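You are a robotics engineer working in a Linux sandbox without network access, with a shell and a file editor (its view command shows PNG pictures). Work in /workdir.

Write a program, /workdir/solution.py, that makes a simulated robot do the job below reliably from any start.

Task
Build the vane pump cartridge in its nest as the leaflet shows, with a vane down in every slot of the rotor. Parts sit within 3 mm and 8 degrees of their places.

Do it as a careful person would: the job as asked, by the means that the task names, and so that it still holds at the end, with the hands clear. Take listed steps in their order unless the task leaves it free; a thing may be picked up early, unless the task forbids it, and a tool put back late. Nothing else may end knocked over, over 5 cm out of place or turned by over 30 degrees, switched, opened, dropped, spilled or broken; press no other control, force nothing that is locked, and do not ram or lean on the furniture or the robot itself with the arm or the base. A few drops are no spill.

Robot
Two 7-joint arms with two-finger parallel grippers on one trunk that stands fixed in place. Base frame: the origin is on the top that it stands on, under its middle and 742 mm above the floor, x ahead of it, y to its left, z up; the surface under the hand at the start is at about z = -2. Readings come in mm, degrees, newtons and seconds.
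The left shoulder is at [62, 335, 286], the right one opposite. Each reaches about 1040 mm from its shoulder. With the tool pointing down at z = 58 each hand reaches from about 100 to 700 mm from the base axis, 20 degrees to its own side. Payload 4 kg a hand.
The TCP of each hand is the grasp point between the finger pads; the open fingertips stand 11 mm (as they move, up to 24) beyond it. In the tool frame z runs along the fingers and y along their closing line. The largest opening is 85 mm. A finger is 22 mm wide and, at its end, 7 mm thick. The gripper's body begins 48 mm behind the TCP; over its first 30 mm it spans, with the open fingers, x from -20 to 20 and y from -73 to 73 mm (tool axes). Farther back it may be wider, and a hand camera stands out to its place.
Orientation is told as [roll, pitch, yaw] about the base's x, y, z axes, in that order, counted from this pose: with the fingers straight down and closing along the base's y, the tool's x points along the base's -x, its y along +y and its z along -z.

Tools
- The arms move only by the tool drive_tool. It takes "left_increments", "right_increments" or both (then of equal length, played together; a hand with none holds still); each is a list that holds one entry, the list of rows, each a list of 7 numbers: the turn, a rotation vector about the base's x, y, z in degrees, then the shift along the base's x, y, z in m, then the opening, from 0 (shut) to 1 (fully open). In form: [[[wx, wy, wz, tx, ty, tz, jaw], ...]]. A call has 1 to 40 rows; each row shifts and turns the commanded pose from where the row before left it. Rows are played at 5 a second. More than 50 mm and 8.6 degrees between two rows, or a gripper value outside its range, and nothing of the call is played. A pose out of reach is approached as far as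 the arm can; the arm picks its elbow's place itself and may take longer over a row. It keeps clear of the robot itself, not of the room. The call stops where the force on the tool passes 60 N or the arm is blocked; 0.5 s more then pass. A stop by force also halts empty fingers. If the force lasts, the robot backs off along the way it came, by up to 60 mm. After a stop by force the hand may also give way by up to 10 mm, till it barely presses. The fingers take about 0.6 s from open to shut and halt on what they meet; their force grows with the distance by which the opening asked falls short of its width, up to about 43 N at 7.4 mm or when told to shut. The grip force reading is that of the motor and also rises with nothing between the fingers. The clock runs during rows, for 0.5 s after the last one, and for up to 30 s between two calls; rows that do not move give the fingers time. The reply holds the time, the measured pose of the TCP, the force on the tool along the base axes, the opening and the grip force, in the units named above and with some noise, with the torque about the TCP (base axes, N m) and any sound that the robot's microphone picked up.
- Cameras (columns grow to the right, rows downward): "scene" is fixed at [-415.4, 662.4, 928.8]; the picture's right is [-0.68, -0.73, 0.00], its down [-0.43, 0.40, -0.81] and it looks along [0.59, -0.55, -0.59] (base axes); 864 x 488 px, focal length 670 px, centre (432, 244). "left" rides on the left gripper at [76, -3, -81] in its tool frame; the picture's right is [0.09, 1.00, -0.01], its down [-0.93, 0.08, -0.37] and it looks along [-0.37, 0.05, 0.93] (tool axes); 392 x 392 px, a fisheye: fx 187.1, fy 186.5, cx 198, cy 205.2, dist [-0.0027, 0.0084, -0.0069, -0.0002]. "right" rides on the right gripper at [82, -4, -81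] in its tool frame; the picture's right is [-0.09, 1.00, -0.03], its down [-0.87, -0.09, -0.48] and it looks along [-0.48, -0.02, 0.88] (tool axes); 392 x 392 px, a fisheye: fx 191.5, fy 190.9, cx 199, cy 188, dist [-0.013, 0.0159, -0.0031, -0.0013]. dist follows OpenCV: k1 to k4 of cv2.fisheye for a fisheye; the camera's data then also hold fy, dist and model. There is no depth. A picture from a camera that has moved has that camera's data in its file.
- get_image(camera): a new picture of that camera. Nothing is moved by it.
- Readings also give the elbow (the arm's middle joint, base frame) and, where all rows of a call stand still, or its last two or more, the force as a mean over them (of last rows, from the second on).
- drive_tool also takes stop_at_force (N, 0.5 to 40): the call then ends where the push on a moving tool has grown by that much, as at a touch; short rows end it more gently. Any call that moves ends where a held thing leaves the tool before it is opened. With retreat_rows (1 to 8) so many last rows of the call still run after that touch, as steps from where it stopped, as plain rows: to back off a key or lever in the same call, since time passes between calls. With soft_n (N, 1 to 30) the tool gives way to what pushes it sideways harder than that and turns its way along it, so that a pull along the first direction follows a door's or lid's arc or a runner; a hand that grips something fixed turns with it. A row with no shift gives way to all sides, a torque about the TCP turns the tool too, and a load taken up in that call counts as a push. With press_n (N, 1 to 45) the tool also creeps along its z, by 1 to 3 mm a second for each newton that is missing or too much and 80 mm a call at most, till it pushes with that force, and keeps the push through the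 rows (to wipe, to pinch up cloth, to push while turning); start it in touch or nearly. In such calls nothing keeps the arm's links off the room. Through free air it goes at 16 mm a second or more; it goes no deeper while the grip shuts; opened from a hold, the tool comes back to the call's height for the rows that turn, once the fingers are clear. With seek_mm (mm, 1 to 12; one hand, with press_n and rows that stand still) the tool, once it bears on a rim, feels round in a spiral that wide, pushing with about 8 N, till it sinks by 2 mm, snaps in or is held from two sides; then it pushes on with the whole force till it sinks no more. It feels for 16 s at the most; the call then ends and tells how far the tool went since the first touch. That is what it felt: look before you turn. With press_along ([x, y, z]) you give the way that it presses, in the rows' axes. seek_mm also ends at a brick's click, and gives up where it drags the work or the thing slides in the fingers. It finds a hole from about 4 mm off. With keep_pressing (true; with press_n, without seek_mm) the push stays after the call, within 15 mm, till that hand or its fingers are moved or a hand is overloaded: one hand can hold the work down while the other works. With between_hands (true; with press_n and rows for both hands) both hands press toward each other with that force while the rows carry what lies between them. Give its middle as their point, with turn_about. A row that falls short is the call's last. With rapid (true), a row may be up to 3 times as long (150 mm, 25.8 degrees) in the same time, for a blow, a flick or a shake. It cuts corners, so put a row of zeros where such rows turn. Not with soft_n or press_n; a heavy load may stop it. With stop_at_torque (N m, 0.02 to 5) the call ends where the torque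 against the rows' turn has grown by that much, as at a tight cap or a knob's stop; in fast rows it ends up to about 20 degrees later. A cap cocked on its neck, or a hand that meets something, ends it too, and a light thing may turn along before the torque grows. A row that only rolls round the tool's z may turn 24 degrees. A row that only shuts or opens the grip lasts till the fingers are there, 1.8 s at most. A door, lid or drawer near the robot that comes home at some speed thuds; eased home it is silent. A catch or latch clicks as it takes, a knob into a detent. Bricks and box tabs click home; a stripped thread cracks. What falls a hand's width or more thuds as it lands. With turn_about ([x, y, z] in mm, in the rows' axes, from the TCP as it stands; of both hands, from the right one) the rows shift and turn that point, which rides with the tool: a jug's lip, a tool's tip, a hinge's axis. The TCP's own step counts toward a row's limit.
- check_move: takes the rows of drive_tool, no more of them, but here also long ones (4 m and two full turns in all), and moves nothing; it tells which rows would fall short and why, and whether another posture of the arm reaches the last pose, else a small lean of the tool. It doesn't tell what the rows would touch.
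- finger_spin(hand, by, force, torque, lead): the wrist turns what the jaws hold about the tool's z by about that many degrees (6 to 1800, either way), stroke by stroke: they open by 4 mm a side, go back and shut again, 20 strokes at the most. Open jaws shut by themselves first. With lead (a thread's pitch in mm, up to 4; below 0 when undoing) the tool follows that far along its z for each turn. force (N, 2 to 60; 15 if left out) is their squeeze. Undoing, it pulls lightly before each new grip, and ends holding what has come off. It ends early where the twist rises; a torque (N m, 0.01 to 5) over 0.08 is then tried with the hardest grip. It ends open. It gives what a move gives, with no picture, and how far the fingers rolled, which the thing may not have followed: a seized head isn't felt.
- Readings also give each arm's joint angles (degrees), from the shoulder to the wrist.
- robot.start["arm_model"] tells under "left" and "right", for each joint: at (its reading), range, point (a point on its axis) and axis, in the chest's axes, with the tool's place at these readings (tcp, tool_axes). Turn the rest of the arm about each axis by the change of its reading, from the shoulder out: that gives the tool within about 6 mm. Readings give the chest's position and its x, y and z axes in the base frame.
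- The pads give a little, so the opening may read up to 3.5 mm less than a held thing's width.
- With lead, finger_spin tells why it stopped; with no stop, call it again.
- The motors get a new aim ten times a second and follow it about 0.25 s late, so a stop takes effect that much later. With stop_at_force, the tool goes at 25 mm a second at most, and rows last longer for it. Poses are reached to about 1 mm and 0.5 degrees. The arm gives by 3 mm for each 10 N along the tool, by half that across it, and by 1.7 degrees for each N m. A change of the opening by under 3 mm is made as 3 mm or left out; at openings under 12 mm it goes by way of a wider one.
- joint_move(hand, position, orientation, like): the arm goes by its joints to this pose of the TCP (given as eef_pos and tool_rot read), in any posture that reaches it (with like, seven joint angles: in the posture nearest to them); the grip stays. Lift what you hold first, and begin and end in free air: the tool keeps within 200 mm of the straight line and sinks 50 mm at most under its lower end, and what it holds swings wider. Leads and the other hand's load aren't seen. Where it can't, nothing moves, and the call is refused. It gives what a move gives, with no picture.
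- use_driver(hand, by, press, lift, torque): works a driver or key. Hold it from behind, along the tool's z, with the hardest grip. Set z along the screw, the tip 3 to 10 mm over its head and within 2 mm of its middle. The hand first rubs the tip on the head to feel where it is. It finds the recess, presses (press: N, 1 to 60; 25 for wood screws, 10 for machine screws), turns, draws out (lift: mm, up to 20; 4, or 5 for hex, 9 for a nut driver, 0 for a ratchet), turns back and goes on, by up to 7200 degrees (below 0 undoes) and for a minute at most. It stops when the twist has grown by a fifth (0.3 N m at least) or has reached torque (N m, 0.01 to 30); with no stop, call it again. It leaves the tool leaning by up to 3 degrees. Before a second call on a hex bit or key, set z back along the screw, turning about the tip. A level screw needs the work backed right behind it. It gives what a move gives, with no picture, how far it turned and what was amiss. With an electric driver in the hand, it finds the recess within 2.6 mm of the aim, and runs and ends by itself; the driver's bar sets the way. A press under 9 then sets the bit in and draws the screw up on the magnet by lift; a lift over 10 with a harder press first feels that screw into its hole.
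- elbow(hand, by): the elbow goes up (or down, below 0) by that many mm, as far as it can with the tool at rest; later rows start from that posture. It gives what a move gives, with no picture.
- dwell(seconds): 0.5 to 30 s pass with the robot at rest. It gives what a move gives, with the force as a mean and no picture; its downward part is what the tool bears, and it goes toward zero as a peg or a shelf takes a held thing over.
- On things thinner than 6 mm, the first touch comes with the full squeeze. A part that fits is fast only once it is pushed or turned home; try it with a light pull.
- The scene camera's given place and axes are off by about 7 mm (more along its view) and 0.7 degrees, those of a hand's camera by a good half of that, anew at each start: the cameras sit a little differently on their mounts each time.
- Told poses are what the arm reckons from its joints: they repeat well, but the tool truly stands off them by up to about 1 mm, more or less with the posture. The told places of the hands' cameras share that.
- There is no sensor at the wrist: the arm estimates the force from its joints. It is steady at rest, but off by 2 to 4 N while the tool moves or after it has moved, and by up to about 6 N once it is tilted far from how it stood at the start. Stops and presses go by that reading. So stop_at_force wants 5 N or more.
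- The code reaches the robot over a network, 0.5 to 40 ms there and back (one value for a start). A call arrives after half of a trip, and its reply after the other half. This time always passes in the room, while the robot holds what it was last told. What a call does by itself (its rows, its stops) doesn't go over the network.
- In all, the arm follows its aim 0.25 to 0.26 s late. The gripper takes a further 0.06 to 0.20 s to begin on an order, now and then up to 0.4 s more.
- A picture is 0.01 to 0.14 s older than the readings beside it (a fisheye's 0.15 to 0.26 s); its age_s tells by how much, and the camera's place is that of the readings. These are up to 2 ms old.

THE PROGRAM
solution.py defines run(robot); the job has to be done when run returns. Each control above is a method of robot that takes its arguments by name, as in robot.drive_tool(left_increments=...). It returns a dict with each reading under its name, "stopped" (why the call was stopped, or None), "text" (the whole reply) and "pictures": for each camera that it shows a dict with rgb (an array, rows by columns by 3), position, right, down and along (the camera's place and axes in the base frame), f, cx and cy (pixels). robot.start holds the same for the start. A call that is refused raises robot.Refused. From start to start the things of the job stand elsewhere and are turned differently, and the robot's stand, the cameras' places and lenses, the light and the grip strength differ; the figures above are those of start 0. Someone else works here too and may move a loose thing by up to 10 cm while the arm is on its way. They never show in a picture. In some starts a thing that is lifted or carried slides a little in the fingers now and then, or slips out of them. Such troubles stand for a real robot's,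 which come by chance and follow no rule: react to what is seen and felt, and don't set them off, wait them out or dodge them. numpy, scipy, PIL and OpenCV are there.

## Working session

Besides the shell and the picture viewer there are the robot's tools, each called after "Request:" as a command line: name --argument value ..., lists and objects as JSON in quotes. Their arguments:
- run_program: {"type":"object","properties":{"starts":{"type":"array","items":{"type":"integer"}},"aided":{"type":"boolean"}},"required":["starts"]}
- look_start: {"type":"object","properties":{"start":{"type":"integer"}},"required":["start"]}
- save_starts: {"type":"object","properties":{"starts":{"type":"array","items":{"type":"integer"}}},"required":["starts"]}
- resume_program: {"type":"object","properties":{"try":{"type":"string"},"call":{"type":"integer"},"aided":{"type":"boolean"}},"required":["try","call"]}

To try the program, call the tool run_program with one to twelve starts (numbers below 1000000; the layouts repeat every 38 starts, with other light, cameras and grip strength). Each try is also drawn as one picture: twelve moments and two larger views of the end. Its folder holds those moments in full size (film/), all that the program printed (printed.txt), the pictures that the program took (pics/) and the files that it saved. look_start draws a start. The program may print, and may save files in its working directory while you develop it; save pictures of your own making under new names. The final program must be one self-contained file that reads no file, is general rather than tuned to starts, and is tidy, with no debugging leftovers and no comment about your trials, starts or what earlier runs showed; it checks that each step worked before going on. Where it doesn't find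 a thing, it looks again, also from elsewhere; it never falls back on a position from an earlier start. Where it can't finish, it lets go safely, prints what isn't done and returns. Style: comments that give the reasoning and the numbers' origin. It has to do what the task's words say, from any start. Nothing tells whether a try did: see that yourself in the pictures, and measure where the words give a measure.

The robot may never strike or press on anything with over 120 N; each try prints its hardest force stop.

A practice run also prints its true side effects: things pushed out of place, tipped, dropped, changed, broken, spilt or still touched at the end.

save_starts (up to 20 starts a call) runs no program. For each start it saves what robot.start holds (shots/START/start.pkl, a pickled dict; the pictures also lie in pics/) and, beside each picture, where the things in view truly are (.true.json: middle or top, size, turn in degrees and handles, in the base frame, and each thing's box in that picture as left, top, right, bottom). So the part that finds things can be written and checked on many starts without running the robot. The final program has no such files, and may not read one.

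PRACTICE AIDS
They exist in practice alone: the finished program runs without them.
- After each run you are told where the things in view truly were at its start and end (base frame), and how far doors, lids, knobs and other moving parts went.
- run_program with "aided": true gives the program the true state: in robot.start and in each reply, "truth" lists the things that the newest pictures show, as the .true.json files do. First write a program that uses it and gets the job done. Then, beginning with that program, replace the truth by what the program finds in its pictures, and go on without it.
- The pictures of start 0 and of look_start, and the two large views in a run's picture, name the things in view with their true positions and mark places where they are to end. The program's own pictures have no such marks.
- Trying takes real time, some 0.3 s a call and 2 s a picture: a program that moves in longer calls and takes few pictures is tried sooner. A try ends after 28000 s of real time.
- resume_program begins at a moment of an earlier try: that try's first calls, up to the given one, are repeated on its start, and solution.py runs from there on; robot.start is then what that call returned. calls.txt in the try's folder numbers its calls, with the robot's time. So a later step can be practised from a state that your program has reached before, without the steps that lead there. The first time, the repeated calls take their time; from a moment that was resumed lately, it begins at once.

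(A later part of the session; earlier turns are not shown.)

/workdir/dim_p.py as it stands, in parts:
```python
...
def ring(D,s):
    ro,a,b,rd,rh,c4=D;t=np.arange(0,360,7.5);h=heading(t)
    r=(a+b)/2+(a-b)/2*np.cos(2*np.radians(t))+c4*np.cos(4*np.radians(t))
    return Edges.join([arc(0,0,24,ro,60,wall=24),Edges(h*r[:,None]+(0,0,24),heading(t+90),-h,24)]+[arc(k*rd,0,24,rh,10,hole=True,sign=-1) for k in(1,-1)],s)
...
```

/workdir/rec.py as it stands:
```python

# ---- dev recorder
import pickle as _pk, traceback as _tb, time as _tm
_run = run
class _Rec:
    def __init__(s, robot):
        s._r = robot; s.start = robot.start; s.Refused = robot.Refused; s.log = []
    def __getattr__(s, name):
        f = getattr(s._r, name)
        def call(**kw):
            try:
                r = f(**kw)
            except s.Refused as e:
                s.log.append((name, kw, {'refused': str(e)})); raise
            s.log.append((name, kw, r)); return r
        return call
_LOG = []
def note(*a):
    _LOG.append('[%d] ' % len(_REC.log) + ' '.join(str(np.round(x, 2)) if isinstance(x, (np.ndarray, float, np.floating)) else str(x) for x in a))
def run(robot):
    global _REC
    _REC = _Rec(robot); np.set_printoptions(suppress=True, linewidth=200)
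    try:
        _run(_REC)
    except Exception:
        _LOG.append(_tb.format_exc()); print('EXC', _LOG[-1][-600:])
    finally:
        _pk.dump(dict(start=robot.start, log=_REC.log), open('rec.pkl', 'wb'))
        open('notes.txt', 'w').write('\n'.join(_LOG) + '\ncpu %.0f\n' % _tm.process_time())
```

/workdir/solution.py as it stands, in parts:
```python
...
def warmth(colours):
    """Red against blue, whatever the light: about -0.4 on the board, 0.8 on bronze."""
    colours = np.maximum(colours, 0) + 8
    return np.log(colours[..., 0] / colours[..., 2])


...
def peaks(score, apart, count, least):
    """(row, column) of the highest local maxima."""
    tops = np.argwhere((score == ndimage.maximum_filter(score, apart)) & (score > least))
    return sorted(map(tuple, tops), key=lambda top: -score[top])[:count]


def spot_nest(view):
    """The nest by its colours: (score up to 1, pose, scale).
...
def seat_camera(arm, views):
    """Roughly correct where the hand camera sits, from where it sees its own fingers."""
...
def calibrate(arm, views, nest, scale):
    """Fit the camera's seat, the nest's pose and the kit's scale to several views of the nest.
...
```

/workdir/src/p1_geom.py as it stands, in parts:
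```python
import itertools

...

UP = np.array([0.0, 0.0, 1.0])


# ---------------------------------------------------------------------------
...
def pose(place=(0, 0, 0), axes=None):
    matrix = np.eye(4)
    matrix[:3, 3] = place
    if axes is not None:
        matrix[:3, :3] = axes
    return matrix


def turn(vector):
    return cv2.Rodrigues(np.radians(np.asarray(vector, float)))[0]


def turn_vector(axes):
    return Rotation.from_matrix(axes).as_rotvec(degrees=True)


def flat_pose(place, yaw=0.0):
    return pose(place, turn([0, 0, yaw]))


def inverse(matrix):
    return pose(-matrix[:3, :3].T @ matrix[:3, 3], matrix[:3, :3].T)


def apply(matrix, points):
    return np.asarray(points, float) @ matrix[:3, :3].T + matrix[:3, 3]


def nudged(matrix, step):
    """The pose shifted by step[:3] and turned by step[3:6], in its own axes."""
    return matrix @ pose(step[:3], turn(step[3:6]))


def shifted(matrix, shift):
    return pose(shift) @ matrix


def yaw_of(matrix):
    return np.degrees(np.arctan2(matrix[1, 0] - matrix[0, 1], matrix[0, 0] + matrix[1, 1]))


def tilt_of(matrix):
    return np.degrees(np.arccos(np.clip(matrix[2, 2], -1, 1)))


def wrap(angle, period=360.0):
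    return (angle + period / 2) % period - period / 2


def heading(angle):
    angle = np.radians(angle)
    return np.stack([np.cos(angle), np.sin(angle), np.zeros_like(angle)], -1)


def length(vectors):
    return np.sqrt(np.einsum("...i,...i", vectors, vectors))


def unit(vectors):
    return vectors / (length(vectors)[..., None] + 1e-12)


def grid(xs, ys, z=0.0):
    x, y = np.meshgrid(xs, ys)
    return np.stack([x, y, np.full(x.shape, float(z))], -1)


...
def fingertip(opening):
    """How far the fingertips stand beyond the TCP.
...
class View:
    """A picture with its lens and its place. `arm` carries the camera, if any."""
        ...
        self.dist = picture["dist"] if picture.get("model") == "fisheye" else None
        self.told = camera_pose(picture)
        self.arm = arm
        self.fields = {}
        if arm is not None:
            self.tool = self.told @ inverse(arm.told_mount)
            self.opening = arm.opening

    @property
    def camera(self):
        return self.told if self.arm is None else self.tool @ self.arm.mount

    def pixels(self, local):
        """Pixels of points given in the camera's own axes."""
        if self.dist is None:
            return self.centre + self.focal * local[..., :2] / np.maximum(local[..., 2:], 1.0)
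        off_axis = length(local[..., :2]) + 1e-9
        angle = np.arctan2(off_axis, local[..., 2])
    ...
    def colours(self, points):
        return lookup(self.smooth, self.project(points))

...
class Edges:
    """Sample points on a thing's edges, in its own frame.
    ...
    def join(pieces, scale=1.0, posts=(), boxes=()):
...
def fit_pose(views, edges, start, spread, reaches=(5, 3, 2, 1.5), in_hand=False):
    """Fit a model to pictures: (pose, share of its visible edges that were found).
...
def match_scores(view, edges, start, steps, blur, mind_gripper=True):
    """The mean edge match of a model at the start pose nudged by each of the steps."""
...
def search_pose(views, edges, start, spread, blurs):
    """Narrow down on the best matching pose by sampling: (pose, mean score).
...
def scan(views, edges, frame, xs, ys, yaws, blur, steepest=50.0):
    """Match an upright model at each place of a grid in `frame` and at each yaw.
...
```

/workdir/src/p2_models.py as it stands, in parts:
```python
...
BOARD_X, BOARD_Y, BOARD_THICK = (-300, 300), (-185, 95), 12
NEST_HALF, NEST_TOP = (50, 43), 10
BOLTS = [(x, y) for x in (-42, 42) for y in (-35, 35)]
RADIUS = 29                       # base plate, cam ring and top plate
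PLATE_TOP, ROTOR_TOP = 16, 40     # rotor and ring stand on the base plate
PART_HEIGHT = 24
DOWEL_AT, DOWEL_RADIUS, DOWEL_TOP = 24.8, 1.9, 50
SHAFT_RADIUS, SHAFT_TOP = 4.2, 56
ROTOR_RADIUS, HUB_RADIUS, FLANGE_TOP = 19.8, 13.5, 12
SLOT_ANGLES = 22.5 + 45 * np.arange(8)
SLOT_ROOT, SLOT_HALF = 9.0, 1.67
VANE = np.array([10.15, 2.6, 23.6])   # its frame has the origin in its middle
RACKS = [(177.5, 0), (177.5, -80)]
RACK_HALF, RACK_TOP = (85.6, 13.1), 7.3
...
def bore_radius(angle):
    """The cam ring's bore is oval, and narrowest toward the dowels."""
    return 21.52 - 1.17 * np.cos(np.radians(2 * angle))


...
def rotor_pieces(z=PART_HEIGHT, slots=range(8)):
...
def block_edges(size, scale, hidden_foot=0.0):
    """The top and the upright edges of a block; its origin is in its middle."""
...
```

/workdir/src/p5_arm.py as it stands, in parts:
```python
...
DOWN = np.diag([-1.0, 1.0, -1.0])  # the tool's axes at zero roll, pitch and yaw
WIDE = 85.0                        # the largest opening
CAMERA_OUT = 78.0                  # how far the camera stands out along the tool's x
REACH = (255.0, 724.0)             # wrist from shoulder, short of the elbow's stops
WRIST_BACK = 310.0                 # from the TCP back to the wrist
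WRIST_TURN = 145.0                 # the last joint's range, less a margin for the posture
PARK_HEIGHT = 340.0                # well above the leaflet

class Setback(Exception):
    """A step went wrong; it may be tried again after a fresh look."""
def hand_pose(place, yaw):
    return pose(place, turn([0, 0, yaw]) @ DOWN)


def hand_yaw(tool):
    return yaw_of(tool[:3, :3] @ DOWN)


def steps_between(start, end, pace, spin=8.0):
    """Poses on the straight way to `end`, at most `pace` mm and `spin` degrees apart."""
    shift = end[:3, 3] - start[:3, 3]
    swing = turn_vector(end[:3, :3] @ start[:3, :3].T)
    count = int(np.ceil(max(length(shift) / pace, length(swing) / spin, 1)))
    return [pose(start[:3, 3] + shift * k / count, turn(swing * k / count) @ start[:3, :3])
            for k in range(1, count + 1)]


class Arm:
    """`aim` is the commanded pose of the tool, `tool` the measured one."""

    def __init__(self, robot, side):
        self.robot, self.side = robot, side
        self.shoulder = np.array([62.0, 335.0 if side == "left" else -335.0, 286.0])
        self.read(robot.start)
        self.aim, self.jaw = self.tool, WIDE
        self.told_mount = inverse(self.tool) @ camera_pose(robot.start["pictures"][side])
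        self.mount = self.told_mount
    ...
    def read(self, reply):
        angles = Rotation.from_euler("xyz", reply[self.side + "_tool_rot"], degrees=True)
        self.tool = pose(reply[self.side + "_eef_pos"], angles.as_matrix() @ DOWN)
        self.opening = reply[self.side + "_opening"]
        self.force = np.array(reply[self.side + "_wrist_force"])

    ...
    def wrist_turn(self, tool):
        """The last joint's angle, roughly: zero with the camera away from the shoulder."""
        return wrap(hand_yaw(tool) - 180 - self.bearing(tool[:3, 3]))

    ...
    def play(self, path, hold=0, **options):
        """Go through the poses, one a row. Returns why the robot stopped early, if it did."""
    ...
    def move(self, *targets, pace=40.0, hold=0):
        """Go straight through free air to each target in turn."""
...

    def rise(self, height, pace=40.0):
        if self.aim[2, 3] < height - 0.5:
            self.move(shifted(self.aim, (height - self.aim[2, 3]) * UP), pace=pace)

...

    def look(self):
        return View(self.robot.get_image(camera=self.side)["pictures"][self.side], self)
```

```bash
cd /workdir && cat >> src/p2_models.py <<'EOF'


def vane_edges(scale):
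    return block_edges(VANE, scale, hidden_foot=RACK_TOP + 1)


# symmetry: the turn after which it looks the same; radius, face: of its widest face from above;
# width, depth: where it is gripped; meets, seat: its underside's height at the pins and at home.
Part = namedtuple("Part", "name edges symmetry radius face bronze width depth meets seat")
ROTOR = Part("rotor", rotor_edges, 90, ROTOR_RADIUS, PART_HEIGHT, False,
             2 * ROTOR_RADIUS, 15, SHAFT_TOP, PLATE_TOP)
RING = Part("cam ring", ring_edges, 180, RADIUS, PART_HEIGHT, False,
            2 * RADIUS, 15, DOWEL_TOP, PLATE_TOP)
COVER = Part("top port plate", cover_edges, 180, RADIUS, FLANGE_TOP, True,
             2 * HUB_RADIUS, 9, SHAFT_TOP, ROTOR_TOP)
EOF
sed -i 's/^import itertools$/import itertools\nfrom collections import namedtuple/' src/p1_geom.py
cat > src/p4_parts.py <<'EOF'


def board_grid(low, high, scale, pitch):
    """Grid lines over a piece of the board and the table just beside it."""
    return [np.arange(max(low[k], span[0] * scale - 70), min(high[k], span[1] * scale + 70), pitch)
            for k, span in enumerate((BOARD_X, BOARD_Y))]


def is_bronze(view, place, part, scale):
    """Whether the face is much warmer in colour than what lies round it."""
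    around = heading(np.arange(0, 360, 20.0)) * part.radius
    face, beside = (warmth(view.colours(apply(place, (size * around + part.face * UP) * scale)))
                    for size in (0.87, 1.5))
    return np.median(face) > 0.35 + 0.3 * np.median(beside)


def spot_part(view, part, nest, scale):
    """Where one view suggests that a round part stands: (score, pose), the best first."""
    eye = apply(inverse(nest), view.camera[:3, 3])
    xs, ys = board_grid(eye - 1.2 * eye[2], eye + 1.2 * eye[2], scale, 1.5)
    yaws = np.arange(0, 45, 7.5) if part is ROTOR else np.arange(0, 180, 30.0)
    score, yaw = scan([view], part.edges(scale), nest, xs, ys, yaws, 0.7)
    found = []
    for row, column in peaks(score, 21, 5, 0.13):  # bare board and table stay under 0.1
        place = nest @ flat_pose((xs[column], ys[row], 0), yaw[row, column])
        if np.hypot(xs[column], ys[row]) > RADIUS and is_bronze(view, place, part, scale) == part.bronze:
            found.append((score[row, column], place))
    return found


def measure_part(views, part, guess, scale):
    """A round part's pose from close views, the first from above: (pose, share of edges found).

    It may lie beside the board, or tilted on its edge.
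    """
    edges, span = part.edges(scale), np.arange(-60.0, 61)
    near = length(grid(span, span)) < 28
    starts = []
    for drop in (0, BOARD_THICK * scale):
        frame = flat_pose(guess - drop * UP)
        score, yaw = scan(views[:1], edges, frame, span, span, np.arange(12) * part.symmetry / 12, 1.0)
        row, column = np.unravel_index((score * near).argmax(), score.shape)
        starts.append((score[row, column], frame @ flat_pose((span[column], span[row], 0), yaw[row, column])))
    place = max(starts, key=first_of)[1]
    place, _ = search_pose(views, edges, place, [1.5, 1.5, 6, 12, 12, 0], (3, 2.5, 2, 1.5, 1.2, 1, 0.7))
    place, _ = fit_pose(views, edges, place, [2, 2, 2, 3, 3, 0], (3, 2))
    steps = np.outer(np.arange(0, part.symmetry, 2.0), np.eye(6)[5])
    scores = sum(match_scores(view, edges, place, steps, 0.7) for view in views)
    fits = [fit_pose(views, edges, nudged(place, steps[k]), [3, 3, 3, 4, 4, 4], (3, 2, 1.5))
            for k, in peaks(scores, 7, 4, -np.inf)]
    return max(fits, key=last_of)


def spot_vanes(views, nest, scale):
    """Where several views suggest that vanes stand: (score, pose), the best first."""
    eyes = apply(inverse(nest), [view.camera[:3, 3] for view in views])
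    xs, ys = board_grid(eyes.min(0) - 80, eyes.max(0) + 80, scale, 1.0)
    frame = shifted(nest, VANE[2] / 2 * scale * UP)
    score, yaw = scan(views, vane_edges(scale), frame, xs, ys, np.arange(0, 180, 15.0), 0.6)
    # The long edges of the racks and of the board leave streaks; a vane leaves a dot.
    score -= np.maximum(ndimage.grey_opening(score, (1, 19)), ndimage.grey_opening(score, (25, 1)))
    return [(score[row, column], frame @ flat_pose((xs[column], ys[row], 0), yaw[row, column]))
            for row, column in peaks(score, 17, 40, 0.06)]


def measure_vane(views, guess, scale):
    """A standing or leaning vane's pose from close views: (pose, score)."""
    return search_pose(views, vane_edges(scale), guess, [1.5, 1.5, 0.3, 6, 3, 10],
                       (1.5, 1, 0.7, 0.5, 0.5, 0.5, 0.5))
EOF
python - <<'EOF'
s=open('/workdir/src/p1_geom.py').read()
s=s.replace('''from collections import namedtuple
''','''from collections import namedtuple
from operator import itemgetter
''').replace('''UP = np.array([0.0, 0.0, 1.0])
''','''UP = np.array([0.0, 0.0, 1.0])
first_of, last_of = itemgetter(0), itemgetter(-1)
''')
open('/workdir/src/p1_geom.py','w').write(s)
s=open('/workdir/src/p5_arm.py').read()
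a=s.index('    def rise(');b=s.index('    def look(')
s=s[:a]+'''    def way(self, target, height):
        """Poses that lead to the target by way of at least this height.

        The way bends to stay in reach, and the wrist turns through its middle.
        """
        start, end = (shifted(tool, max(0, height - tool[2, 3]) * UP) for tool in (self.aim, target))
        swing = (self.wrist_turn(end) - self.wrist_turn(start)
                 + wrap(self.bearing(end[:3, 3]) - self.bearing(start[:3, 3])))
        unswung = pose(end[:3, 3], turn(-swing * UP) @ end[:3, :3])
        across = steps_between(start, unswung, 36, at_least=abs(swing) / 7.5)
        across = [pose(tool[:3, 3], turn(swing * (k + 1) / len(across) * UP) @ tool[:3, :3])
                  for k, tool in enumerate(across)]
        poses = steps_between(self.aim, start, 36) + across + steps_between(end, target, 36)
        return [self.within_reach(tool) for tool in poses]

    def set_jaw(self, opening):
        self.jaw = opening
        self.play([], hold=1)

    def park(self):
        """Go up and in front of the own shoulder, elbow up and the wrist mid-range."""
        bearing = 15 * np.sign(self.shoulder[1])
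        home = hand_pose(self.shoulder * (1, 1, 0) + 330 * heading(bearing) + PARK_HEIGHT * UP,
                         180 + bearing)
        above = shifted(self.aim, (PARK_HEIGHT - self.aim[2, 3]) * UP)
        self.move(*self.way(above if self.nest is None else home, PARK_HEIGHT))
        self.read(self.robot.joint_move(hand=self.side, position=home[:3, 3].tolist(),
                                        orientation=[0, 0, hand_yaw(home)],
                                        like=[-15, 15, 0, 85, 0, 80, 0]))
        self.aim = home

'''+s[b:]
s=s.replace('''    @property
    def held_up''','''    def within_reach(self, tool):
        """The pose, moved toward or away from the shoulder if need be."""
        wrist = apply(tool, (0, 0, -WRIST_BACK)) - self.shoulder
        limits = np.sqrt(np.maximum(np.square(REACH) - wrist[2] ** 2, 180 ** 2))
        out = wrist * (1, 1, 0)
        return shifted(tool, unit(out) * np.clip(length(out), *limits) - out)

    @property
    def held_up''')
s=s.replace("def steps_between(start, end, pace, spin=8.0):","def steps_between(start, end, pace, at_least=1):").replace("at most `pace` mm and `spin` degrees apart","at most `pace` mm and 8.4 degrees apart").replace("length(swing) / spin, 1)))","length(swing) / 8.4, at_least, 1)))").replace("PARK_HEIGHT = 340.0","PARK_HEIGHT = 360.0")
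s=s.replace('''class Arm:
''','''def clearance(tool, opening, points, load=0.0):
    """The least distance from the hand to the points. A load hangs so far below the fingertips.

    The boxes (pads, their backing, links, body, camera) reach up without end, so
    what is clear at a pose is clear on the way down to it.
    """
    half, tip = opening / 2, fingertip(opening)
    boxes = np.array([(-11, 11, half, half + 7, tip + load), (-11, 11, half, half + 14, tip - 6.5),
                      (-20, 20, half, half + 33, tip - 34), (-45, 45, 0, 75, -48), (0, 110, 0, 50, -60)])
    x, y, z = apply(inverse(tool), points).T[..., None]
    gaps = np.stack([np.maximum(boxes[:, 0] - x, x - boxes[:, 1]),
                     np.maximum(boxes[:, 2] - abs(y), abs(y) - boxes[:, 3]), z - boxes[:, 4]], -1)
    return (length(np.maximum(gaps, 0)) + np.minimum(gaps.max(-1), 0)).min()


class Arm:
''')
open('/workdir/src/p5_arm.py','w').write(s)
EOF
cat > src/p6_bench.py <<'EOF'


# ---------------------------------------------------------------------------
# The bench: what stands where, and how the arms get round it and look at it
# ---------------------------------------------------------------------------

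def outline(half, z, pitch=4.0):
    """Points along the rim of a rectangle, and a few inside it."""
    xs, ys = (np.linspace(-h, h, int(2 * h / pitch) + 2) for h in half)
    return np.concatenate([grid(xs, ys[[0, len(ys) // 2, -1]], z).reshape(-1, 3),
                           grid(xs[[0, -1]], ys, z).reshape(-1, 3)])


def circle(radius, z):
    return radius * heading(np.arange(0, 360, 7.5)) + z * UP


def vane_corners(scale):
    return np.array(list(itertools.product((-1, 0, 1), (-1, 1), (-1, 0, 1)))) * VANE * scale / 2


class Bench:
    """Only one arm is over the board at a time; the other one is parked."""

    def __init__(self, robot):
        self.robot = robot
        self.arms = [Arm(robot, side) for side in ("left", "right")]
        self.arm = None
        self.nest, self.scale = None, 1.0
        self.lying = {}   # the poses of the loose round parts, as last seen
        self.vanes = []   # likewise, of the loose vanes

    def on_board(self, x, y, z=0.0):
        return apply(self.nest, np.multiply((x, y, z), self.scale))

    def obstacles(self, but=None):
        """Points on all that stands on or by the board, but for the thing at this pose."""
        fixed = [outline(NEST_HALF, NEST_TOP), circle(RADIUS, DOWEL_TOP + 2), circle(SHAFT_RADIUS, SHAFT_TOP)]
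        fixed += [circle(4.6, 15)[::6] + (x, y, 0) for x, y in BOLTS]
        fixed += [outline(RACK_HALF, RACK_TOP) + (x, y, 0) for x, y in RACKS]
        # The leaflet stands at least 60 mm beyond the parts, and leans away by 35 degrees.
        foot = max([140] + [apply(inverse(self.nest), place[:3, 3])[1] + 60 for place in self.lying.values()])
        leaflet = [grid(np.arange(-450, 350, 20), [foot + 0.7 * z], z - 12)[0] for z in range(0, 281, 20)]
        points = [apply(self.nest, np.concatenate(fixed) * self.scale), apply(self.nest, np.concatenate(leaflet))]
        points += [apply(place, circle(part.radius, PART_HEIGHT) * self.scale)
                   for part, place in self.lying.items() if place is not but]
        points += [apply(place, vane_corners(self.scale)) for place in self.vanes if place is not but]
        return np.concatenate(points)

    def find_nest(self):
        """Find the nest roughly, in the first pictures or else from farther out."""
        def views():
            cameras = {"scene": None, **{arm.side: arm for arm in self.arms}}
            yield [View(picture, cameras[name]) for name, picture in self.robot.start["pictures"].items()]
            yield [View(self.robot.get_image(camera="scene")["pictures"]["scene"])]
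            for arm, (out, bearing) in itertools.product(self.arms, ((330, 0), (330, -45), (560, -25), (560, 20))):
                bearing *= np.sign(arm.shoulder[1])
                place = arm.shoulder * (1, 1, 0) + out * heading(bearing) + PARK_HEIGHT * UP
                arm.move(hand_pose(place, 180 + bearing), hold=2)
                view = arm.look()
                arm.park()
                yield [view]

        for arm in self.arms:
            arm.park()
        for batch in views():
            score, self.nest, self.scale = max(map(spot_nest, batch), key=first_of)
            if score > 0.85:  # other things in the room score up to about 0.8
                return
        raise Setback("the nest is nowhere to be seen")

    def use(self, arm):
        """Make this the working arm. On its first turn it measures the nest and its own camera."""
        if arm is not self.arm and self.arm is not None:
            self.arm.park()
        self.arm = arm
        if arm.nest is None:
            yaw, views = 180 + arm.bearing(self.nest[:3, 3]), []
            for back, aside, arm.jaw in ((0, 0, WIDE), (60, 0, WIDE), (0, 60, WIDE),
                                         (-60, 0, WIDE / 2), (0, -60, 0)):
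                place = apply(flat_pose(self.nest[:3, 3], yaw), (CAMERA_OUT + back, aside, 102))
                arm.move(*arm.way(hand_pose(place, yaw), max(arm.aim[2, 3], place[2])), hold=3)
                views.append(arm.look())
            arm.jaw = WIDE
            seat_camera(arm, views)
            score, nest, scale = spot_nest(views[0])
            nest, scale, share = calibrate(arm, views, nest, scale) if score > 0.5 else (None, None, 0)
            note('calibrated', arm.side, score, share, nest[:3, 3], yaw_of(nest), scale * 100)
            if share < 0.7:
                raise Setback(f"the {arm.side} camera does not make out the nest")
            arm.nest, arm.scale = nest, scale
        self.nest, self.scale = arm.nest, arm.scale

    def go(self, target, load=0.0, hold=2):
        """Travel to the target, high enough for the hand and its load to pass over everything."""
        arm, points = self.arm, self.obstacles()
        opening = min(arm.opening, arm.jaw) if load == 0 else arm.opening
        height = max(self.nest[2, 3] + 36 + fingertip(opening) + load, arm.aim[2, 3], target[2, 3])
        for tool in arm.way(target, height):
            near = length(points[:, :2] - tool[:2, 3]) < 85
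            height = max(height, points[near, 2].max(initial=0) + 12 + fingertip(opening) + load)
        arm.move(*arm.way(target, height), hold=hold)

    def vantage(self, arm, tool):
        """The nearest pose that is in reach and keeps the open hand off everything."""
        points = self.obstacles()
        for rise in range(0, 300, 5):
            raised = arm.within_reach(shifted(tool, rise * UP))
            if clearance(raised, WIDE, points) > 10:
                break
        return raised

    def look_from(self, tool):
        self.arm.jaw = WIDE
        self.go(self.vantage(self.arm, tool))
        return self.arm.look()

    def look_down(self, point, height, change_arm=True):
        """A view from straight above the point, with the TCP so high over the board."""
        options = []
        for arm in self.arms if change_arm or self.arm is None else [self.arm]:
            for yaw in hand_yaw(arm.aim) + np.arange(0, 360, 30):
                place = (*point[:2], self.nest[2, 3] + height) + CAMERA_OUT * heading(yaw)
                tool = self.vantage(arm, hand_pose(place, yaw))
                turned = arm.wrist_turn(tool)
                cost = (length(tool[:3, 3] - place) + 0.08 * abs(turned - arm.wrist_turn(arm.aim))
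                        + 0.04 * abs(turned) + 45 * (arm is not self.arm))
                if abs(turned) < WRIST_TURN - 20:
                    options.append((cost, arm, tool))
        _, arm, tool = min(options, key=first_of)
        self.use(arm)
        return self.look_from(tool)
EOF
cat > src/p7_job.py <<'EOF'


# ---------------------------------------------------------------------------
# Picking and fitting
# ---------------------------------------------------------------------------

Grip = namedtuple("Grip", "arm held opening seat")  # held: the thing's pose in the tool's frame

HOVER = 45.0  # the straight way down to a grip or a seat


def choose_grip(bench, place, options, points):
    """The best of the options (cost, held, openings, seats), and the arm for it.

    Seats are poses in the nest's frame. Room for the fingers counts most, then
    room to the ends of the arm's reach.
    """
    def slack(arm, tool):
        return min(arm.slack(tool), arm.slack(shifted(tool, HOVER * UP)))

    grips = []
    for cost, held, openings, seats in options:
        tool = place @ inverse(held)
        room, opening = max((min(clearance(tool, opening, points), 6) - 1.5 * k, opening)
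                            for k, opening in enumerate(openings))
        for arm, seat in itertools.product(bench.arms, seats):
            slacks = slack(arm, tool), slack(arm, bench.nest @ seat @ inverse(held))
            if min(slacks) > 0:
                total = (cost - 4 * room - 20 * min(room - 1, 0) - 0.1 * np.minimum(slacks, 70).sum()
                         + 5 * (arm is not bench.arm))
                grips.append((total, room, Grip(arm, held, opening, seat)))
    if not grips:
        raise Setback("no arm reaches it")
    _, room, grip = min(grips, key=first_of)
    note('grip', grip.arm.side, 'room', room, 'open', grip.opening, show(inverse(grip.held) @ pose(axes=DOWN)))
    return grip


def pick(bench, place, grip, width):
    """Close the fingers on the thing; returns its pose in the tool's frame."""
    arm, tool = bench.arm, place @ inverse(grip.held)
    arm.set_jaw(grip.opening)
    arm.move(nudged(tool, (0, 0, -22, 0, 0, 0)))
    if arm.play(steps_between(arm.aim, tool, 5), stop_at_force=12) or arm.held_up > 2.5:
        arm.move(shifted(arm.aim, 30 * UP))
        raise Setback("the fingers met something on their way down")
    arm.set_jaw(0)
    note('picked', arm.opening, width, (inverse(tool) @ arm.tool)[:3, 3], arm.force)
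    if not max(width - 4, 0.4) < arm.opening < width + 4:
        arm.set_jaw(grip.opening)
        arm.move(shifted(arm.aim, 30 * UP))
        raise Setback("the fingers did not close on it")
    held = inverse(arm.tool) @ place
    return shifted(grip.held, (held[:3, 3] - grip.held[:3, 3]) * (1, 0, 1))


def lower(arm, home, height, lowest, pattern):
    """Lower the tool from `height` to `lowest` over its home pose, feeling round when held up.

    The arm serves as a spring: an aim 2 mm under the tool presses with about 6 N.
    The pattern is a list of short strokes, each a list of (x, y, yaw) in the tool's axes.
    Returns whether the tool got down.
    """
    def at(x=0.0, y=0.0, yaw=0.0):
        return nudged(shifted(home, height * UP), (x, y, 0, 0, 0, yaw))

    while height > lowest - 2:
        height = max(height - 2, lowest - 2)
        arm.move(at())
        note('  h', height, (inverse(at()) @ arm.tool)[:3, 3], arm.force)
        if height + arm.held_up < lowest + 0.5:
            return True
        if arm.held_up > 1.6:
            stuck_at = height + arm.held_up
            height = stuck_at - 2
            for stroke in pattern:
                arm.play([at(*step) for step in stroke])
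                note('    w', np.array(stroke[-1]), (inverse(at()) @ arm.tool)[:3, 3], arm.force)
                if arm.held_up < 0.9:
                    home = shifted(at(*stroke[-1]), -height * UP)
                    home[:2, 3] = arm.tool[:2, 3]
                    break
            else:
                return stuck_at < lowest + 1.5
    return height + arm.held_up < lowest + 1.5


def circles(radii, swing):
    return [[(*radius * heading(angle)[:2], swing * radius * np.sin(np.radians(1.5 * angle)))
             for angle in first + np.array([60.0, 120, 180])]
            for radius in radii for first in (0, 180)]


# ---------------------------------------------------------------------------
# The round parts
# ---------------------------------------------------------------------------

def note_parts(bench, view, parts):
    """Note where a view shows the parts; returns the places that it suggests for the first one."""
    found = [spot_part(view, part, bench.nest, bench.scale) for part in parts]
    note('spot', [[(round(float(a), 2), b[:2, 3].astype(int).tolist()) for a, b in f] for f in found])
    for part, places in zip(parts, found):
        if places and (part not in bench.lying or places[0][0] > 0.2):
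            bench.lying[part] = places[0][1]
    return [place for _, place in found[0]]


def find_part(bench, parts):
    """Search the board for the first of the parts and measure it from close by."""
    part = parts[0]

    def guesses():
        if part in bench.lying:
            yield bench.lying[part]
        for x, y in ((-170, 0), (0, 30), (190, 30), (190, -120), (0, -120), (-220, -120), (-240, 60)):
            yield from note_parts(bench, bench.look_down(bench.on_board(x, y), 160), parts)[:2]

    for guess in guesses():
        above = bench.look_down(guess[:3, 3], 80)
        note_parts(bench, above, parts)
        aslant = bench.look_from(nudged(above.tool, (65, 0, 0, 0, 0, 0)))
        place, share = measure_part([above, aslant], part, guess[:3, 3], bench.scale)
        note('measured', part.name, show(place), share)
        if share > 0.7:
            return place, [above, aslant]
    raise Setback(f"the {part.name} is nowhere to be seen")


def level(place):
    """A part that stands within the error of measurement of upright, stands upright."""
    if tilt_of(place) > 4:
        return place
    return flat_pose(apply(place, 20 * UP) - 20 * UP, yaw_of(place))


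def part_grip(bench, part, place):
    scale = bench.scale
    width = part.width * scale
    tcp = ((PART_HEIGHT - part.depth) * scale + fingertip(width)) * UP
    options = []
    for yaw in np.arange(0, 360, 15.0):
        # The fingers have to come down clear of the dowels when they hold the rotor.
        seats = [flat_pose(part.seat * scale * UP, turned) for turned in range(0, 360, part.symmetry)
                 if part is not ROTOR or abs(wrap(yaw + turned, 180)) <= 45]
        # The camera sees the holes best between the fingers.
        options.append((0.1 * abs(wrap(yaw, part.symmetry)), inverse(hand_pose(tcp, yaw)),
                        (width + 14, width + 7), seats))
    by_racks = np.concatenate([outline(np.add(RACK_HALF, 16), VANE[2]) + (x, y, 0) for x, y in RACKS])
    points = np.concatenate([bench.obstacles(but=place), apply(bench.nest, by_racks * scale)])
    return choose_grip(bench, place, options, points)


def fit_part(bench, parts):
    part = parts[0]
    place, views = find_part(bench, parts)
    place = bench.lying[part] = level(place)
    grip = part_grip(bench, part, place)
    bench.use(grip.arm)
    arm, scale = bench.arm, bench.scale
    edges = part.edges(scale)
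    hover = nudged(place @ inverse(grip.held), (0, 0, -HOVER, 0, 0, 0))
    if views[0].arm is not arm:
        views = [bench.look_down(place[:3, 3], 80, change_arm=False)]
    last = bench.look_from(hover)
    share = fit_pose([last], edges, place, [1, 1, 0.3, 0.3, 0.3, 1], (4, 2, 1.5))[1]
    place, share2 = fit_pose(views + [last], edges, place, [2, 2, 2, 2, 2, 2], (3, 2, 1.5))
    note('relook', show(place), share, share2)
    if share < 0.6:
        raise Setback(f"the {part.name} is no longer where it was")
    place = level(place)
    held = pick(bench, place, grip, part.width * scale)
    del bench.lying[part]
    h0, share = fit_pose([arm.look()], edges, held, [3, 3, 3, 3, 3, 3], in_hand=True)
    note('held0', show(inverse(held) @ h0), share)
    arm.move(shifted(arm.aim, 25 * UP), pace=15)
    home = bench.nest @ grip.seat @ inverse(held)
    load = (PART_HEIGHT - part.depth) * scale
    bench.go(shifted(home, ((SHAFT_TOP - part.seat) * scale + 10) * UP), load)
    h1, share = fit_pose([arm.look()], edges, held, [3, 3, 3, 3, 3, 3], in_hand=True)
    note('held1', show(inverse(h0) @ h1), share)
    first = (part.meets - part.seat) * scale + 3
    arm.move(shifted(home, first * UP), pace=5)
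    seated = lower(arm, home, first, 0, circles((0.7, 1.4, 2.1, 2.8), 1.0))
    if not seated:
        raise RuntimeError('not seated')
    arm.set_jaw(part.width * scale + 8)
    arm.move(shifted(arm.aim, HOVER * UP), pace=15)


# ---------------------------------------------------------------------------
# The vanes
# ---------------------------------------------------------------------------

VANE_DEPTH = 7.0   # how far the fingers reach down a vane
VANE_ASIDE = 3.5   # a vane sits off the pads' middle, so that they clear the shaft


def survey_vanes(bench):
    spots = [(105, 25), (178, 25), (250, 25), (250, -40), (178, -40), (105, -40),
             (105, -105), (178, -105), (250, -105)]
    views = [bench.look_down(bench.on_board(x, y), 55) for x, y in spots]
    found = spot_vanes(views, bench.nest, bench.scale)
    note('vanes', [(round(float(a), 2), apply(inverse(bench.nest), b[:3, 3])[:2].astype(int).tolist()) for a, b in found[:14]])
    taken = [(bench.nest, 68)] + [(place, part.radius + 5) for part, place in bench.lying.items()]
    bench.vanes = [place for score, place in found if score > 0.1
                   and all(length(place[:2, 3] - other[:2, 3]) > radius * bench.scale for other, radius in taken)]


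def slot_pose(slot, scale):
    """A seated vane's pose in the nest's frame, midway between the slot's root and the ring."""
    angle = SLOT_ANGLES[slot]
    middle = (SLOT_ROOT + bore_radius(angle)) / 2 * heading(angle) + (PLATE_TOP + VANE[2] / 2) * UP
    return flat_pose(middle * scale, angle)


def vane_grip(bench, place, slot):
    z = VANE[2] / 2 * bench.scale - VANE_DEPTH + fingertip(VANE[1])
    options = [(0.0, inverse(hand_pose((aside, 0, z), yaw)), (18, 13, 9),
                [slot_pose(slot, bench.scale) @ flat_pose(0, 0 if aside > 0 else 180)])
               for aside in (VANE_ASIDE, -VANE_ASIDE) for yaw in (0, 180)]
    return choose_grip(bench, place, options, bench.obstacles(but=place))


def fit_vane(bench, slot):
    if not bench.vanes:
        survey_vanes(bench)
    place = bench.vanes[0]
    try:
        grip = vane_grip(bench, place, slot)
    finally:
        bench.vanes.pop(0)
    bench.use(grip.arm)
    arm, scale = bench.arm, bench.scale
    hover = shifted(place @ inverse(grip.held), 10 * UP)
    views = [bench.look_from(nudged(hover, (x, y, 0, 0, 0, 0))) for x, y in ((-55, 55), (-55, -55), (0, 0))]
    guess = place
    place, score = measure_vane(views, place, scale)
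    note('vane', slot, show(inverse(guess) @ place), score)
    keep('vane', views=views, guess=guess, place=place, scale=scale, nest=bench.nest)
    if score < 0.22:
        raise Setback("no vane stands there")
    if tilt_of(place) < 6:
        place = flat_pose(place[:3, 3], yaw_of(place))
    arm.move(nudged(place @ inverse(grip.held), (0, 0, -22, 0, 0, 0)))
    held = pick(bench, place, grip, VANE[1] * scale)
    arm.move(nudged(arm.aim, (0, 0, -14, 0, 0, 0)), pace=7, hold=2)
    v0 = arm.look()
    load = VANE[2] * scale - VANE_DEPTH
    home = bench.nest @ grip.seat @ inverse(held)
    yaw = hand_yaw(home)
    bench.go(arm.within_reach(hand_pose(bench.on_board(0, 0, SHAFT_TOP) + (load + 36) * UP + 62 * heading(yaw), yaw)), load)
    view = arm.look()
    seated = shifted(bench.nest, PLATE_TOP * scale * UP)
    rotor, share = fit_pose([view], Edges.join(rotor_pieces(), scale, [(0, 0, 7.5, 24, 41)]), seated, [1, 1, 0, 0, 0, 3], (3, 2, 1.5))
    note('rotor', show(inverse(seated) @ rotor), share, arm.opening)
    keep('rotor', view=view, v0=v0, held=held, slot=slot, scale=scale, nest=bench.nest, rotor=rotor)
    home = rotor @ inverse(seated) @ home
    bench.go(shifted(home, (PART_HEIGHT * scale + 12) * UP), load, hold=0)
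    arm.move(shifted(home, (PART_HEIGHT * scale + 4) * UP), pace=4)
    lowest = (DOWEL_TOP - PLATE_TOP) * scale - load + 2
    zigzag = [[(x, y, 0)] for x, w in ((0, 1), (0, 1.8), (0.9, 1.8), (-0.9, 1.8), (1.8, 2), (-1.8, 2)) for y in (w, 0, -w, 0)]
    if not lower(arm, home, PART_HEIGHT * scale + 4, lowest, zigzag):
        arm.look()
        raise RuntimeError('vane not in')
    arm.set_jaw(12)
    arm.move(shifted(arm.aim, 15 * UP), pace=10)
    arm.set_jaw(WIDE)
    keep('after', view=arm.look(), slot=slot, scale=scale, nest=bench.nest)


def run(robot):
    bench = Bench(robot)
    bench.find_nest()
    steps = [(fit_part, [ROTOR, RING, COVER]), (fit_part, [RING, COVER])]
    steps += [(fit_vane, slot) for slot in range(8)] + [(fit_part, [COVER])]
    for step, what in steps:
        for attempt in range(5):
            try:
                step(bench, what)
                break
            except Setback as setback:
                note('SETBACK', setback)
        else:
            raise RuntimeError('gave up')
    bench.look_down(bench.nest[:3, 3], 110)
    bench.arm.park()
EOF
cat >> rec.py <<'EOF'
def show(T): return np.r_[T[:3,3],turn_vector(T[:3,:3])]
_KEEP=[]
def keep(tag,**kw): _KEEP.append(dict(tag=tag,call=len(_REC.log),**kw))
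EOF
cat > mk.sh <<'EOF'
#!/bin/bash
cd /workdir && cat src/p*.py rec.py > solution.py && python -m pyflakes solution.py 2>/dev/null | head; python -c "import runpy;runpy.run_path('solution.py')"
EOF
chmod +x mk.sh; ./mk.sh
```

```text
(no output)
```

Request:
run_program --starts '[0]' --aided true

```text
start 0: the program ran to its end; ended at 210 s after 159 calls; force stops 0; side effects: none; picture: runs/010_start0/film.png
truly, at the start (base frame, mm): slotted rotor middle [237.0, 218.0, 22.0], turned -176.0 degrees; cam ring middle [392.0, 34.0, 22.0], turned -80.0 degrees; pump vane middle [233.0, -110.0, 22.0], turned -177.0 degrees; pump vane middle [232.0, -156.0, 22.0], turned 178.0 degrees; pump vane middle [231.0, -201.0, 22.0], turned -4.0 degrees; pump vane middle [230.0, -247.0, 22.0], turned 179.0 degrees; pump vane middle [317.0, -92.0, 22.0], turned -1.0 degrees; pump vane middle [313.0, -158.0, 22.0], turned 179.0 degrees; pump vane middle [312.0, -203.0, 22.0], turned 179.0 degrees; pump vane middle [311.0, -249.0, 22.0], turned -178.0 degrees; top port plate middle [282.0, 101.0, 22.0], turned -90.0 degrees; vane cartridge leaflet middle [557.0, 123.0, 130.0], turned -89.0 degrees; cartridge base plate middle [317.0, -1.0, 38.0], turned -91.0 degrees; blue works t-shirt middle [686.0, -233.0, 36.0], its own corners (two of the hem, then the upper outer ends) [[627.0, -352.0, -1.0], [662.0, -277.0, -1.0], [752.0, -255.0, -1.0], [556.0, -298.0, -1.0]], the middle of its top edge [711.0, -115.0, -1.0], 14% lying open; vane cartridge kit board middle [271.0, 0.0, 9.0], turned -91.0 degrees
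truly, at the end (base frame, mm): slotted rotor middle [317.0, -1.0, 38.0], turned -92.0 degrees; cam ring middle [317.0, -1.0, 38.0], turned -92.0 degrees; pump vane middle [233.0, -110.0, 22.0], turned -177.0 degrees; pump vane middle [232.0, -156.0, 22.0], turned 178.0 degrees; pump vane middle [231.0, -201.0, 22.0], turned -4.0 degrees; pump vane middle [230.0, -247.0, 22.0], turned 179.0 degrees; pump vane middle [317.0, -92.0, 22.0], turned -1.0 degrees; pump vane middle [313.0, -158.0, 22.0], turned 179.0 degrees; pump vane middle [312.0, -203.0, 22.0], turned 179.0 degrees; top port plate middle [282.0, 101.0, 22.0], turned -90.0 degrees; cartridge base plate middle [317.0, -1.0, 38.0], turned -92.0 degrees; vane cartridge kit board middle [271.0, 0.0, 9.0], turned -91.0 degrees; vane cartridge leaflet middle [557.0, 123.0, 130.0], turned -89.0 degrees; cylinder spares box left side middle [319.0, 361.0, -241.0], turned to 0.0 degrees (shut 90.0, open 0.0)
truly, parts that move: cylinder spares box left side turns from 90 (shut) to 0 (open) degrees: 0 at the start, 0 to 0 on the way, 0 at the end
EXC Traceback (most recent call last):
  File "solution.py", line 1364, in run
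    _run(_REC)
    ~~~~^^^^^^
  File "solution.py", line 1338, in run
    raise RuntimeError('gave up')
RuntimeError: gave up
```

```bash
cd /workdir && grep -v '\]   h' runs/010_start0/notes.txt | cut -c1-260
```

```text
[14] calibrated right 0.85 1.0 [316.77  -0.48   9.73] -91.53 101.2
[16] spot [[(0.36, [237, 217])], [(0.44, [392, 35]), (0.15, [481, 172])], [(0.41, [281, 101])]]
[18] spot [[(0.37, [236, 217])], [], [(0.31, [281, 102])]]
[20] measured rotor [236.98 217.38   9.06  -1.46  -0.01   4.23] 0.98
[20] grip right room 6.0 open 54.08 [  0.     0.    31.59   0.     0.   180.  ]
[22] relook [236.57 217.8    9.11  -0.68   1.05   4.17] 1.0 0.99
[26] picked 40.0 40.08 [ 0.02  0.76 -0.7 ] [-0.2  0.6  0.5]
[27] held0 [ 1.3  -0.34  2.85 -0.69  2.31  0.16] 0.87
[30] held1 [ 0.13  1.16  0.17  1.92 -0.08 -1.11] 0.87
[57] spot [[(0.41, [392, 34])], [(0.42, [281, 100])]]
[59] measured cam ring [392.43  34.29   9.43  -0.78  -0.91 -80.39] 0.96
[59] grip right room 6.0 open 72.7 [  0.     0.    28.31   0.     0.   -60.  ]
[61] relook [392.22  34.39   9.35  -1.03  -0.39 -80.33] 0.96 0.94
[65] picked 58.0 58.7 [ 0.29  0.53 -0.05] [-0.4  1.3  1. ]
[66] held0 [ 0.96  1.26  2.11  0.07 -2.97  0.22] 0.89
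[69] held1 [-0.31 -0.41  0.95 -1.42  0.25 -0.85] 0.88
[119] calibrated left 0.64 0.25 [309.96  -3.9   22.5 ] -91.42 81.9
[119] SETBACK the left camera does not make out the nest
[129] calibrated left 0.64 0.19 [311.31  -2.52  -2.42] -91.68 92.54
[129] SETBACK the left camera does not make out the nest
[139] calibrated left 0.63 0.24 [309.97  -4.71  12.44] -87.37 83.71
[139] SETBACK the left camera does not make out the nest
[149] calibrated left 0.63 0.2 [312.54   0.11  -1.35] -92.54 98.63
[149] SETBACK the left camera does not make out the nest
[159] calibrated left 0.62 0.23 [310.17  -4.84  12.3 ] -87.49 83.7
[159] SETBACK the left camera does not make out the nest
Traceback (most recent call last):
  File "solution.py", line 1364, in run
    _run(_REC)
    ~~~~^^^^^^
  File "solution.py", line 1338, in run
    raise RuntimeError('gave up')
RuntimeError: gave up

cpu 12
```

```bash
cd /workdir && python - <<'EOF'
s=open('src/p6_bench.py').read()
a=s.index('    def use(');b=s.index('    def go(')
s=s[:a]+'''    def measure_nest(self, arm):
        """Let the arm measure the bare nest, and with it its own camera."""
        self.use(arm)
        yaw, views = 180 + arm.bearing(self.nest[:3, 3]), []
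        for back, aside, arm.jaw in ((0, 0, WIDE), (60, 0, WIDE), (0, 60, WIDE),
                                     (-60, 0, WIDE / 2), (0, -60, 0)):
            place = apply(flat_pose(self.nest[:3, 3], yaw), (CAMERA_OUT + back, aside, 102))
            arm.move(*arm.way(hand_pose(place, yaw), max(arm.aim[2, 3], place[2])), hold=3)
            views.append(arm.look())
        arm.jaw = WIDE
        seat_camera(arm, views)
        score, nest, scale = spot_nest(views[0])
        nest, scale, share = calibrate(arm, views, nest, scale) if score > 0.5 else (None, None, 0)
        note('calibrated', arm.side, score, share, nest[:3, 3], yaw_of(nest), scale * 100)
        if share < 0.7:
            raise Setback(f"the {arm.side} camera does not make out the nest")
        self.nest, self.scale = arm.nest, arm.scale = nest, scale

    def use(self, arm):
        if self.arm not in (arm, None):
            self.arm.park()
        self.arm = arm
        if arm.nest is not None:
            self.nest, self.scale = arm.nest, arm.scale

'''+s[b:]
open('src/p6_bench.py','w').write(s)
s=open('src/p7_job.py').read()
s=s.replace('''    bench.find_nest()
''','''    bench.find_nest()
    bench.arms = [arm for arm in bench.arms if length(bench.nest[:2, 3] - arm.shoulder[:2]) < REACH[1] + 40]
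    for arm in bench.arms:
        bench.measure_nest(arm)
''')
open('src/p7_job.py','w').write(s)
EOF
./mk.sh
```

```text
(no output)
```

Request:
run_program --starts '[0]' --aided true

```text
start 0: the program ran to its end; ended at 331 s after 279 calls; force stops 0; side effects: vc vane2 is still touched; picture: runs/011_start0/film.png
truly, at the start (base frame, mm): slotted rotor middle [237.0, 218.0, 22.0], turned -176.0 degrees; cam ring middle [392.0, 34.0, 22.0], turned -80.0 degrees; pump vane middle [233.0, -110.0, 22.0], turned -177.0 degrees; pump vane middle [232.0, -156.0, 22.0], turned 178.0 degrees; pump vane middle [231.0, -201.0, 22.0], turned -4.0 degrees; pump vane middle [230.0, -247.0, 22.0], turned 179.0 degrees; pump vane middle [317.0, -92.0, 22.0], turned -1.0 degrees; pump vane middle [313.0, -158.0, 22.0], turned 179.0 degrees; pump vane middle [312.0, -203.0, 22.0], turned 179.0 degrees; pump vane middle [311.0, -249.0, 22.0], turned -178.0 degrees; top port plate middle [282.0, 101.0, 22.0], turned -90.0 degrees; vane cartridge leaflet middle [557.0, 123.0, 130.0], turned -89.0 degrees; cartridge base plate middle [317.0, -1.0, 38.0], turned -91.0 degrees; blue works t-shirt middle [686.0, -233.0, 36.0], its own corners (two of the hem, then the upper outer ends) [[627.0, -352.0, -1.0], [662.0, -277.0, -1.0], [752.0, -255.0, -1.0], [556.0, -298.0, -1.0]], the middle of its top edge [711.0, -115.0, -1.0], 14% lying open; vane cartridge kit board middle [271.0, 0.0, 9.0], turned -91.0 degrees
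truly, at the end (base frame, mm): slotted rotor middle [318.0, -1.0, 38.0], turned -92.0 degrees; cam ring middle [318.0, -1.0, 38.0], turned -91.0 degrees; pump vane middle [233.0, -110.0, 22.0], turned -177.0 degrees; pump vane middle [333.0, 5.0, 38.0], turned -159.0 degrees; pump vane middle [314.0, 13.0, 61.0], turned 111.0 degrees; pump vane middle [333.0, -8.0, 38.0], turned 156.0 degrees; pump vane middle [323.0, -15.0, 38.0], turned -68.0 degrees; pump vane middle [313.0, -158.0, 22.0], turned 179.0 degrees; pump vane middle [312.0, -203.0, 22.0], turned 179.0 degrees; top port plate middle [282.0, 101.0, 22.0], turned -90.0 degrees; cartridge base plate middle [318.0, -1.0, 38.0], turned -91.0 degrees; vane cartridge kit board middle [271.0, 0.0, 9.0], turned -91.0 degrees; vane cartridge leaflet middle [557.0, 123.0, 130.0], turned -89.0 degrees
truly, parts that move: cylinder spares box left side turns from 90 (shut) to 0 (open) degrees: 0 at the start, 0 to 0 on the way, 0 at the end; cylinder spares box left back ear turns from 90 (shut) to 0 (open) degrees: 0 at the start, 0 to 0 on the way, 0 at the end
EXC Traceback (most recent call last):
  File "solution.py", line 1370, in run
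    _run(_REC)
    ~~~~^^^^^^
  File "solution.py", line 1339, in run
    step(bench, what)
    ~~~~^^^^^^^^^^^^^
  File "solution.py", line 1321, in fit_vane
    raise RuntimeError('vane not in')
RuntimeError: vane not in
```

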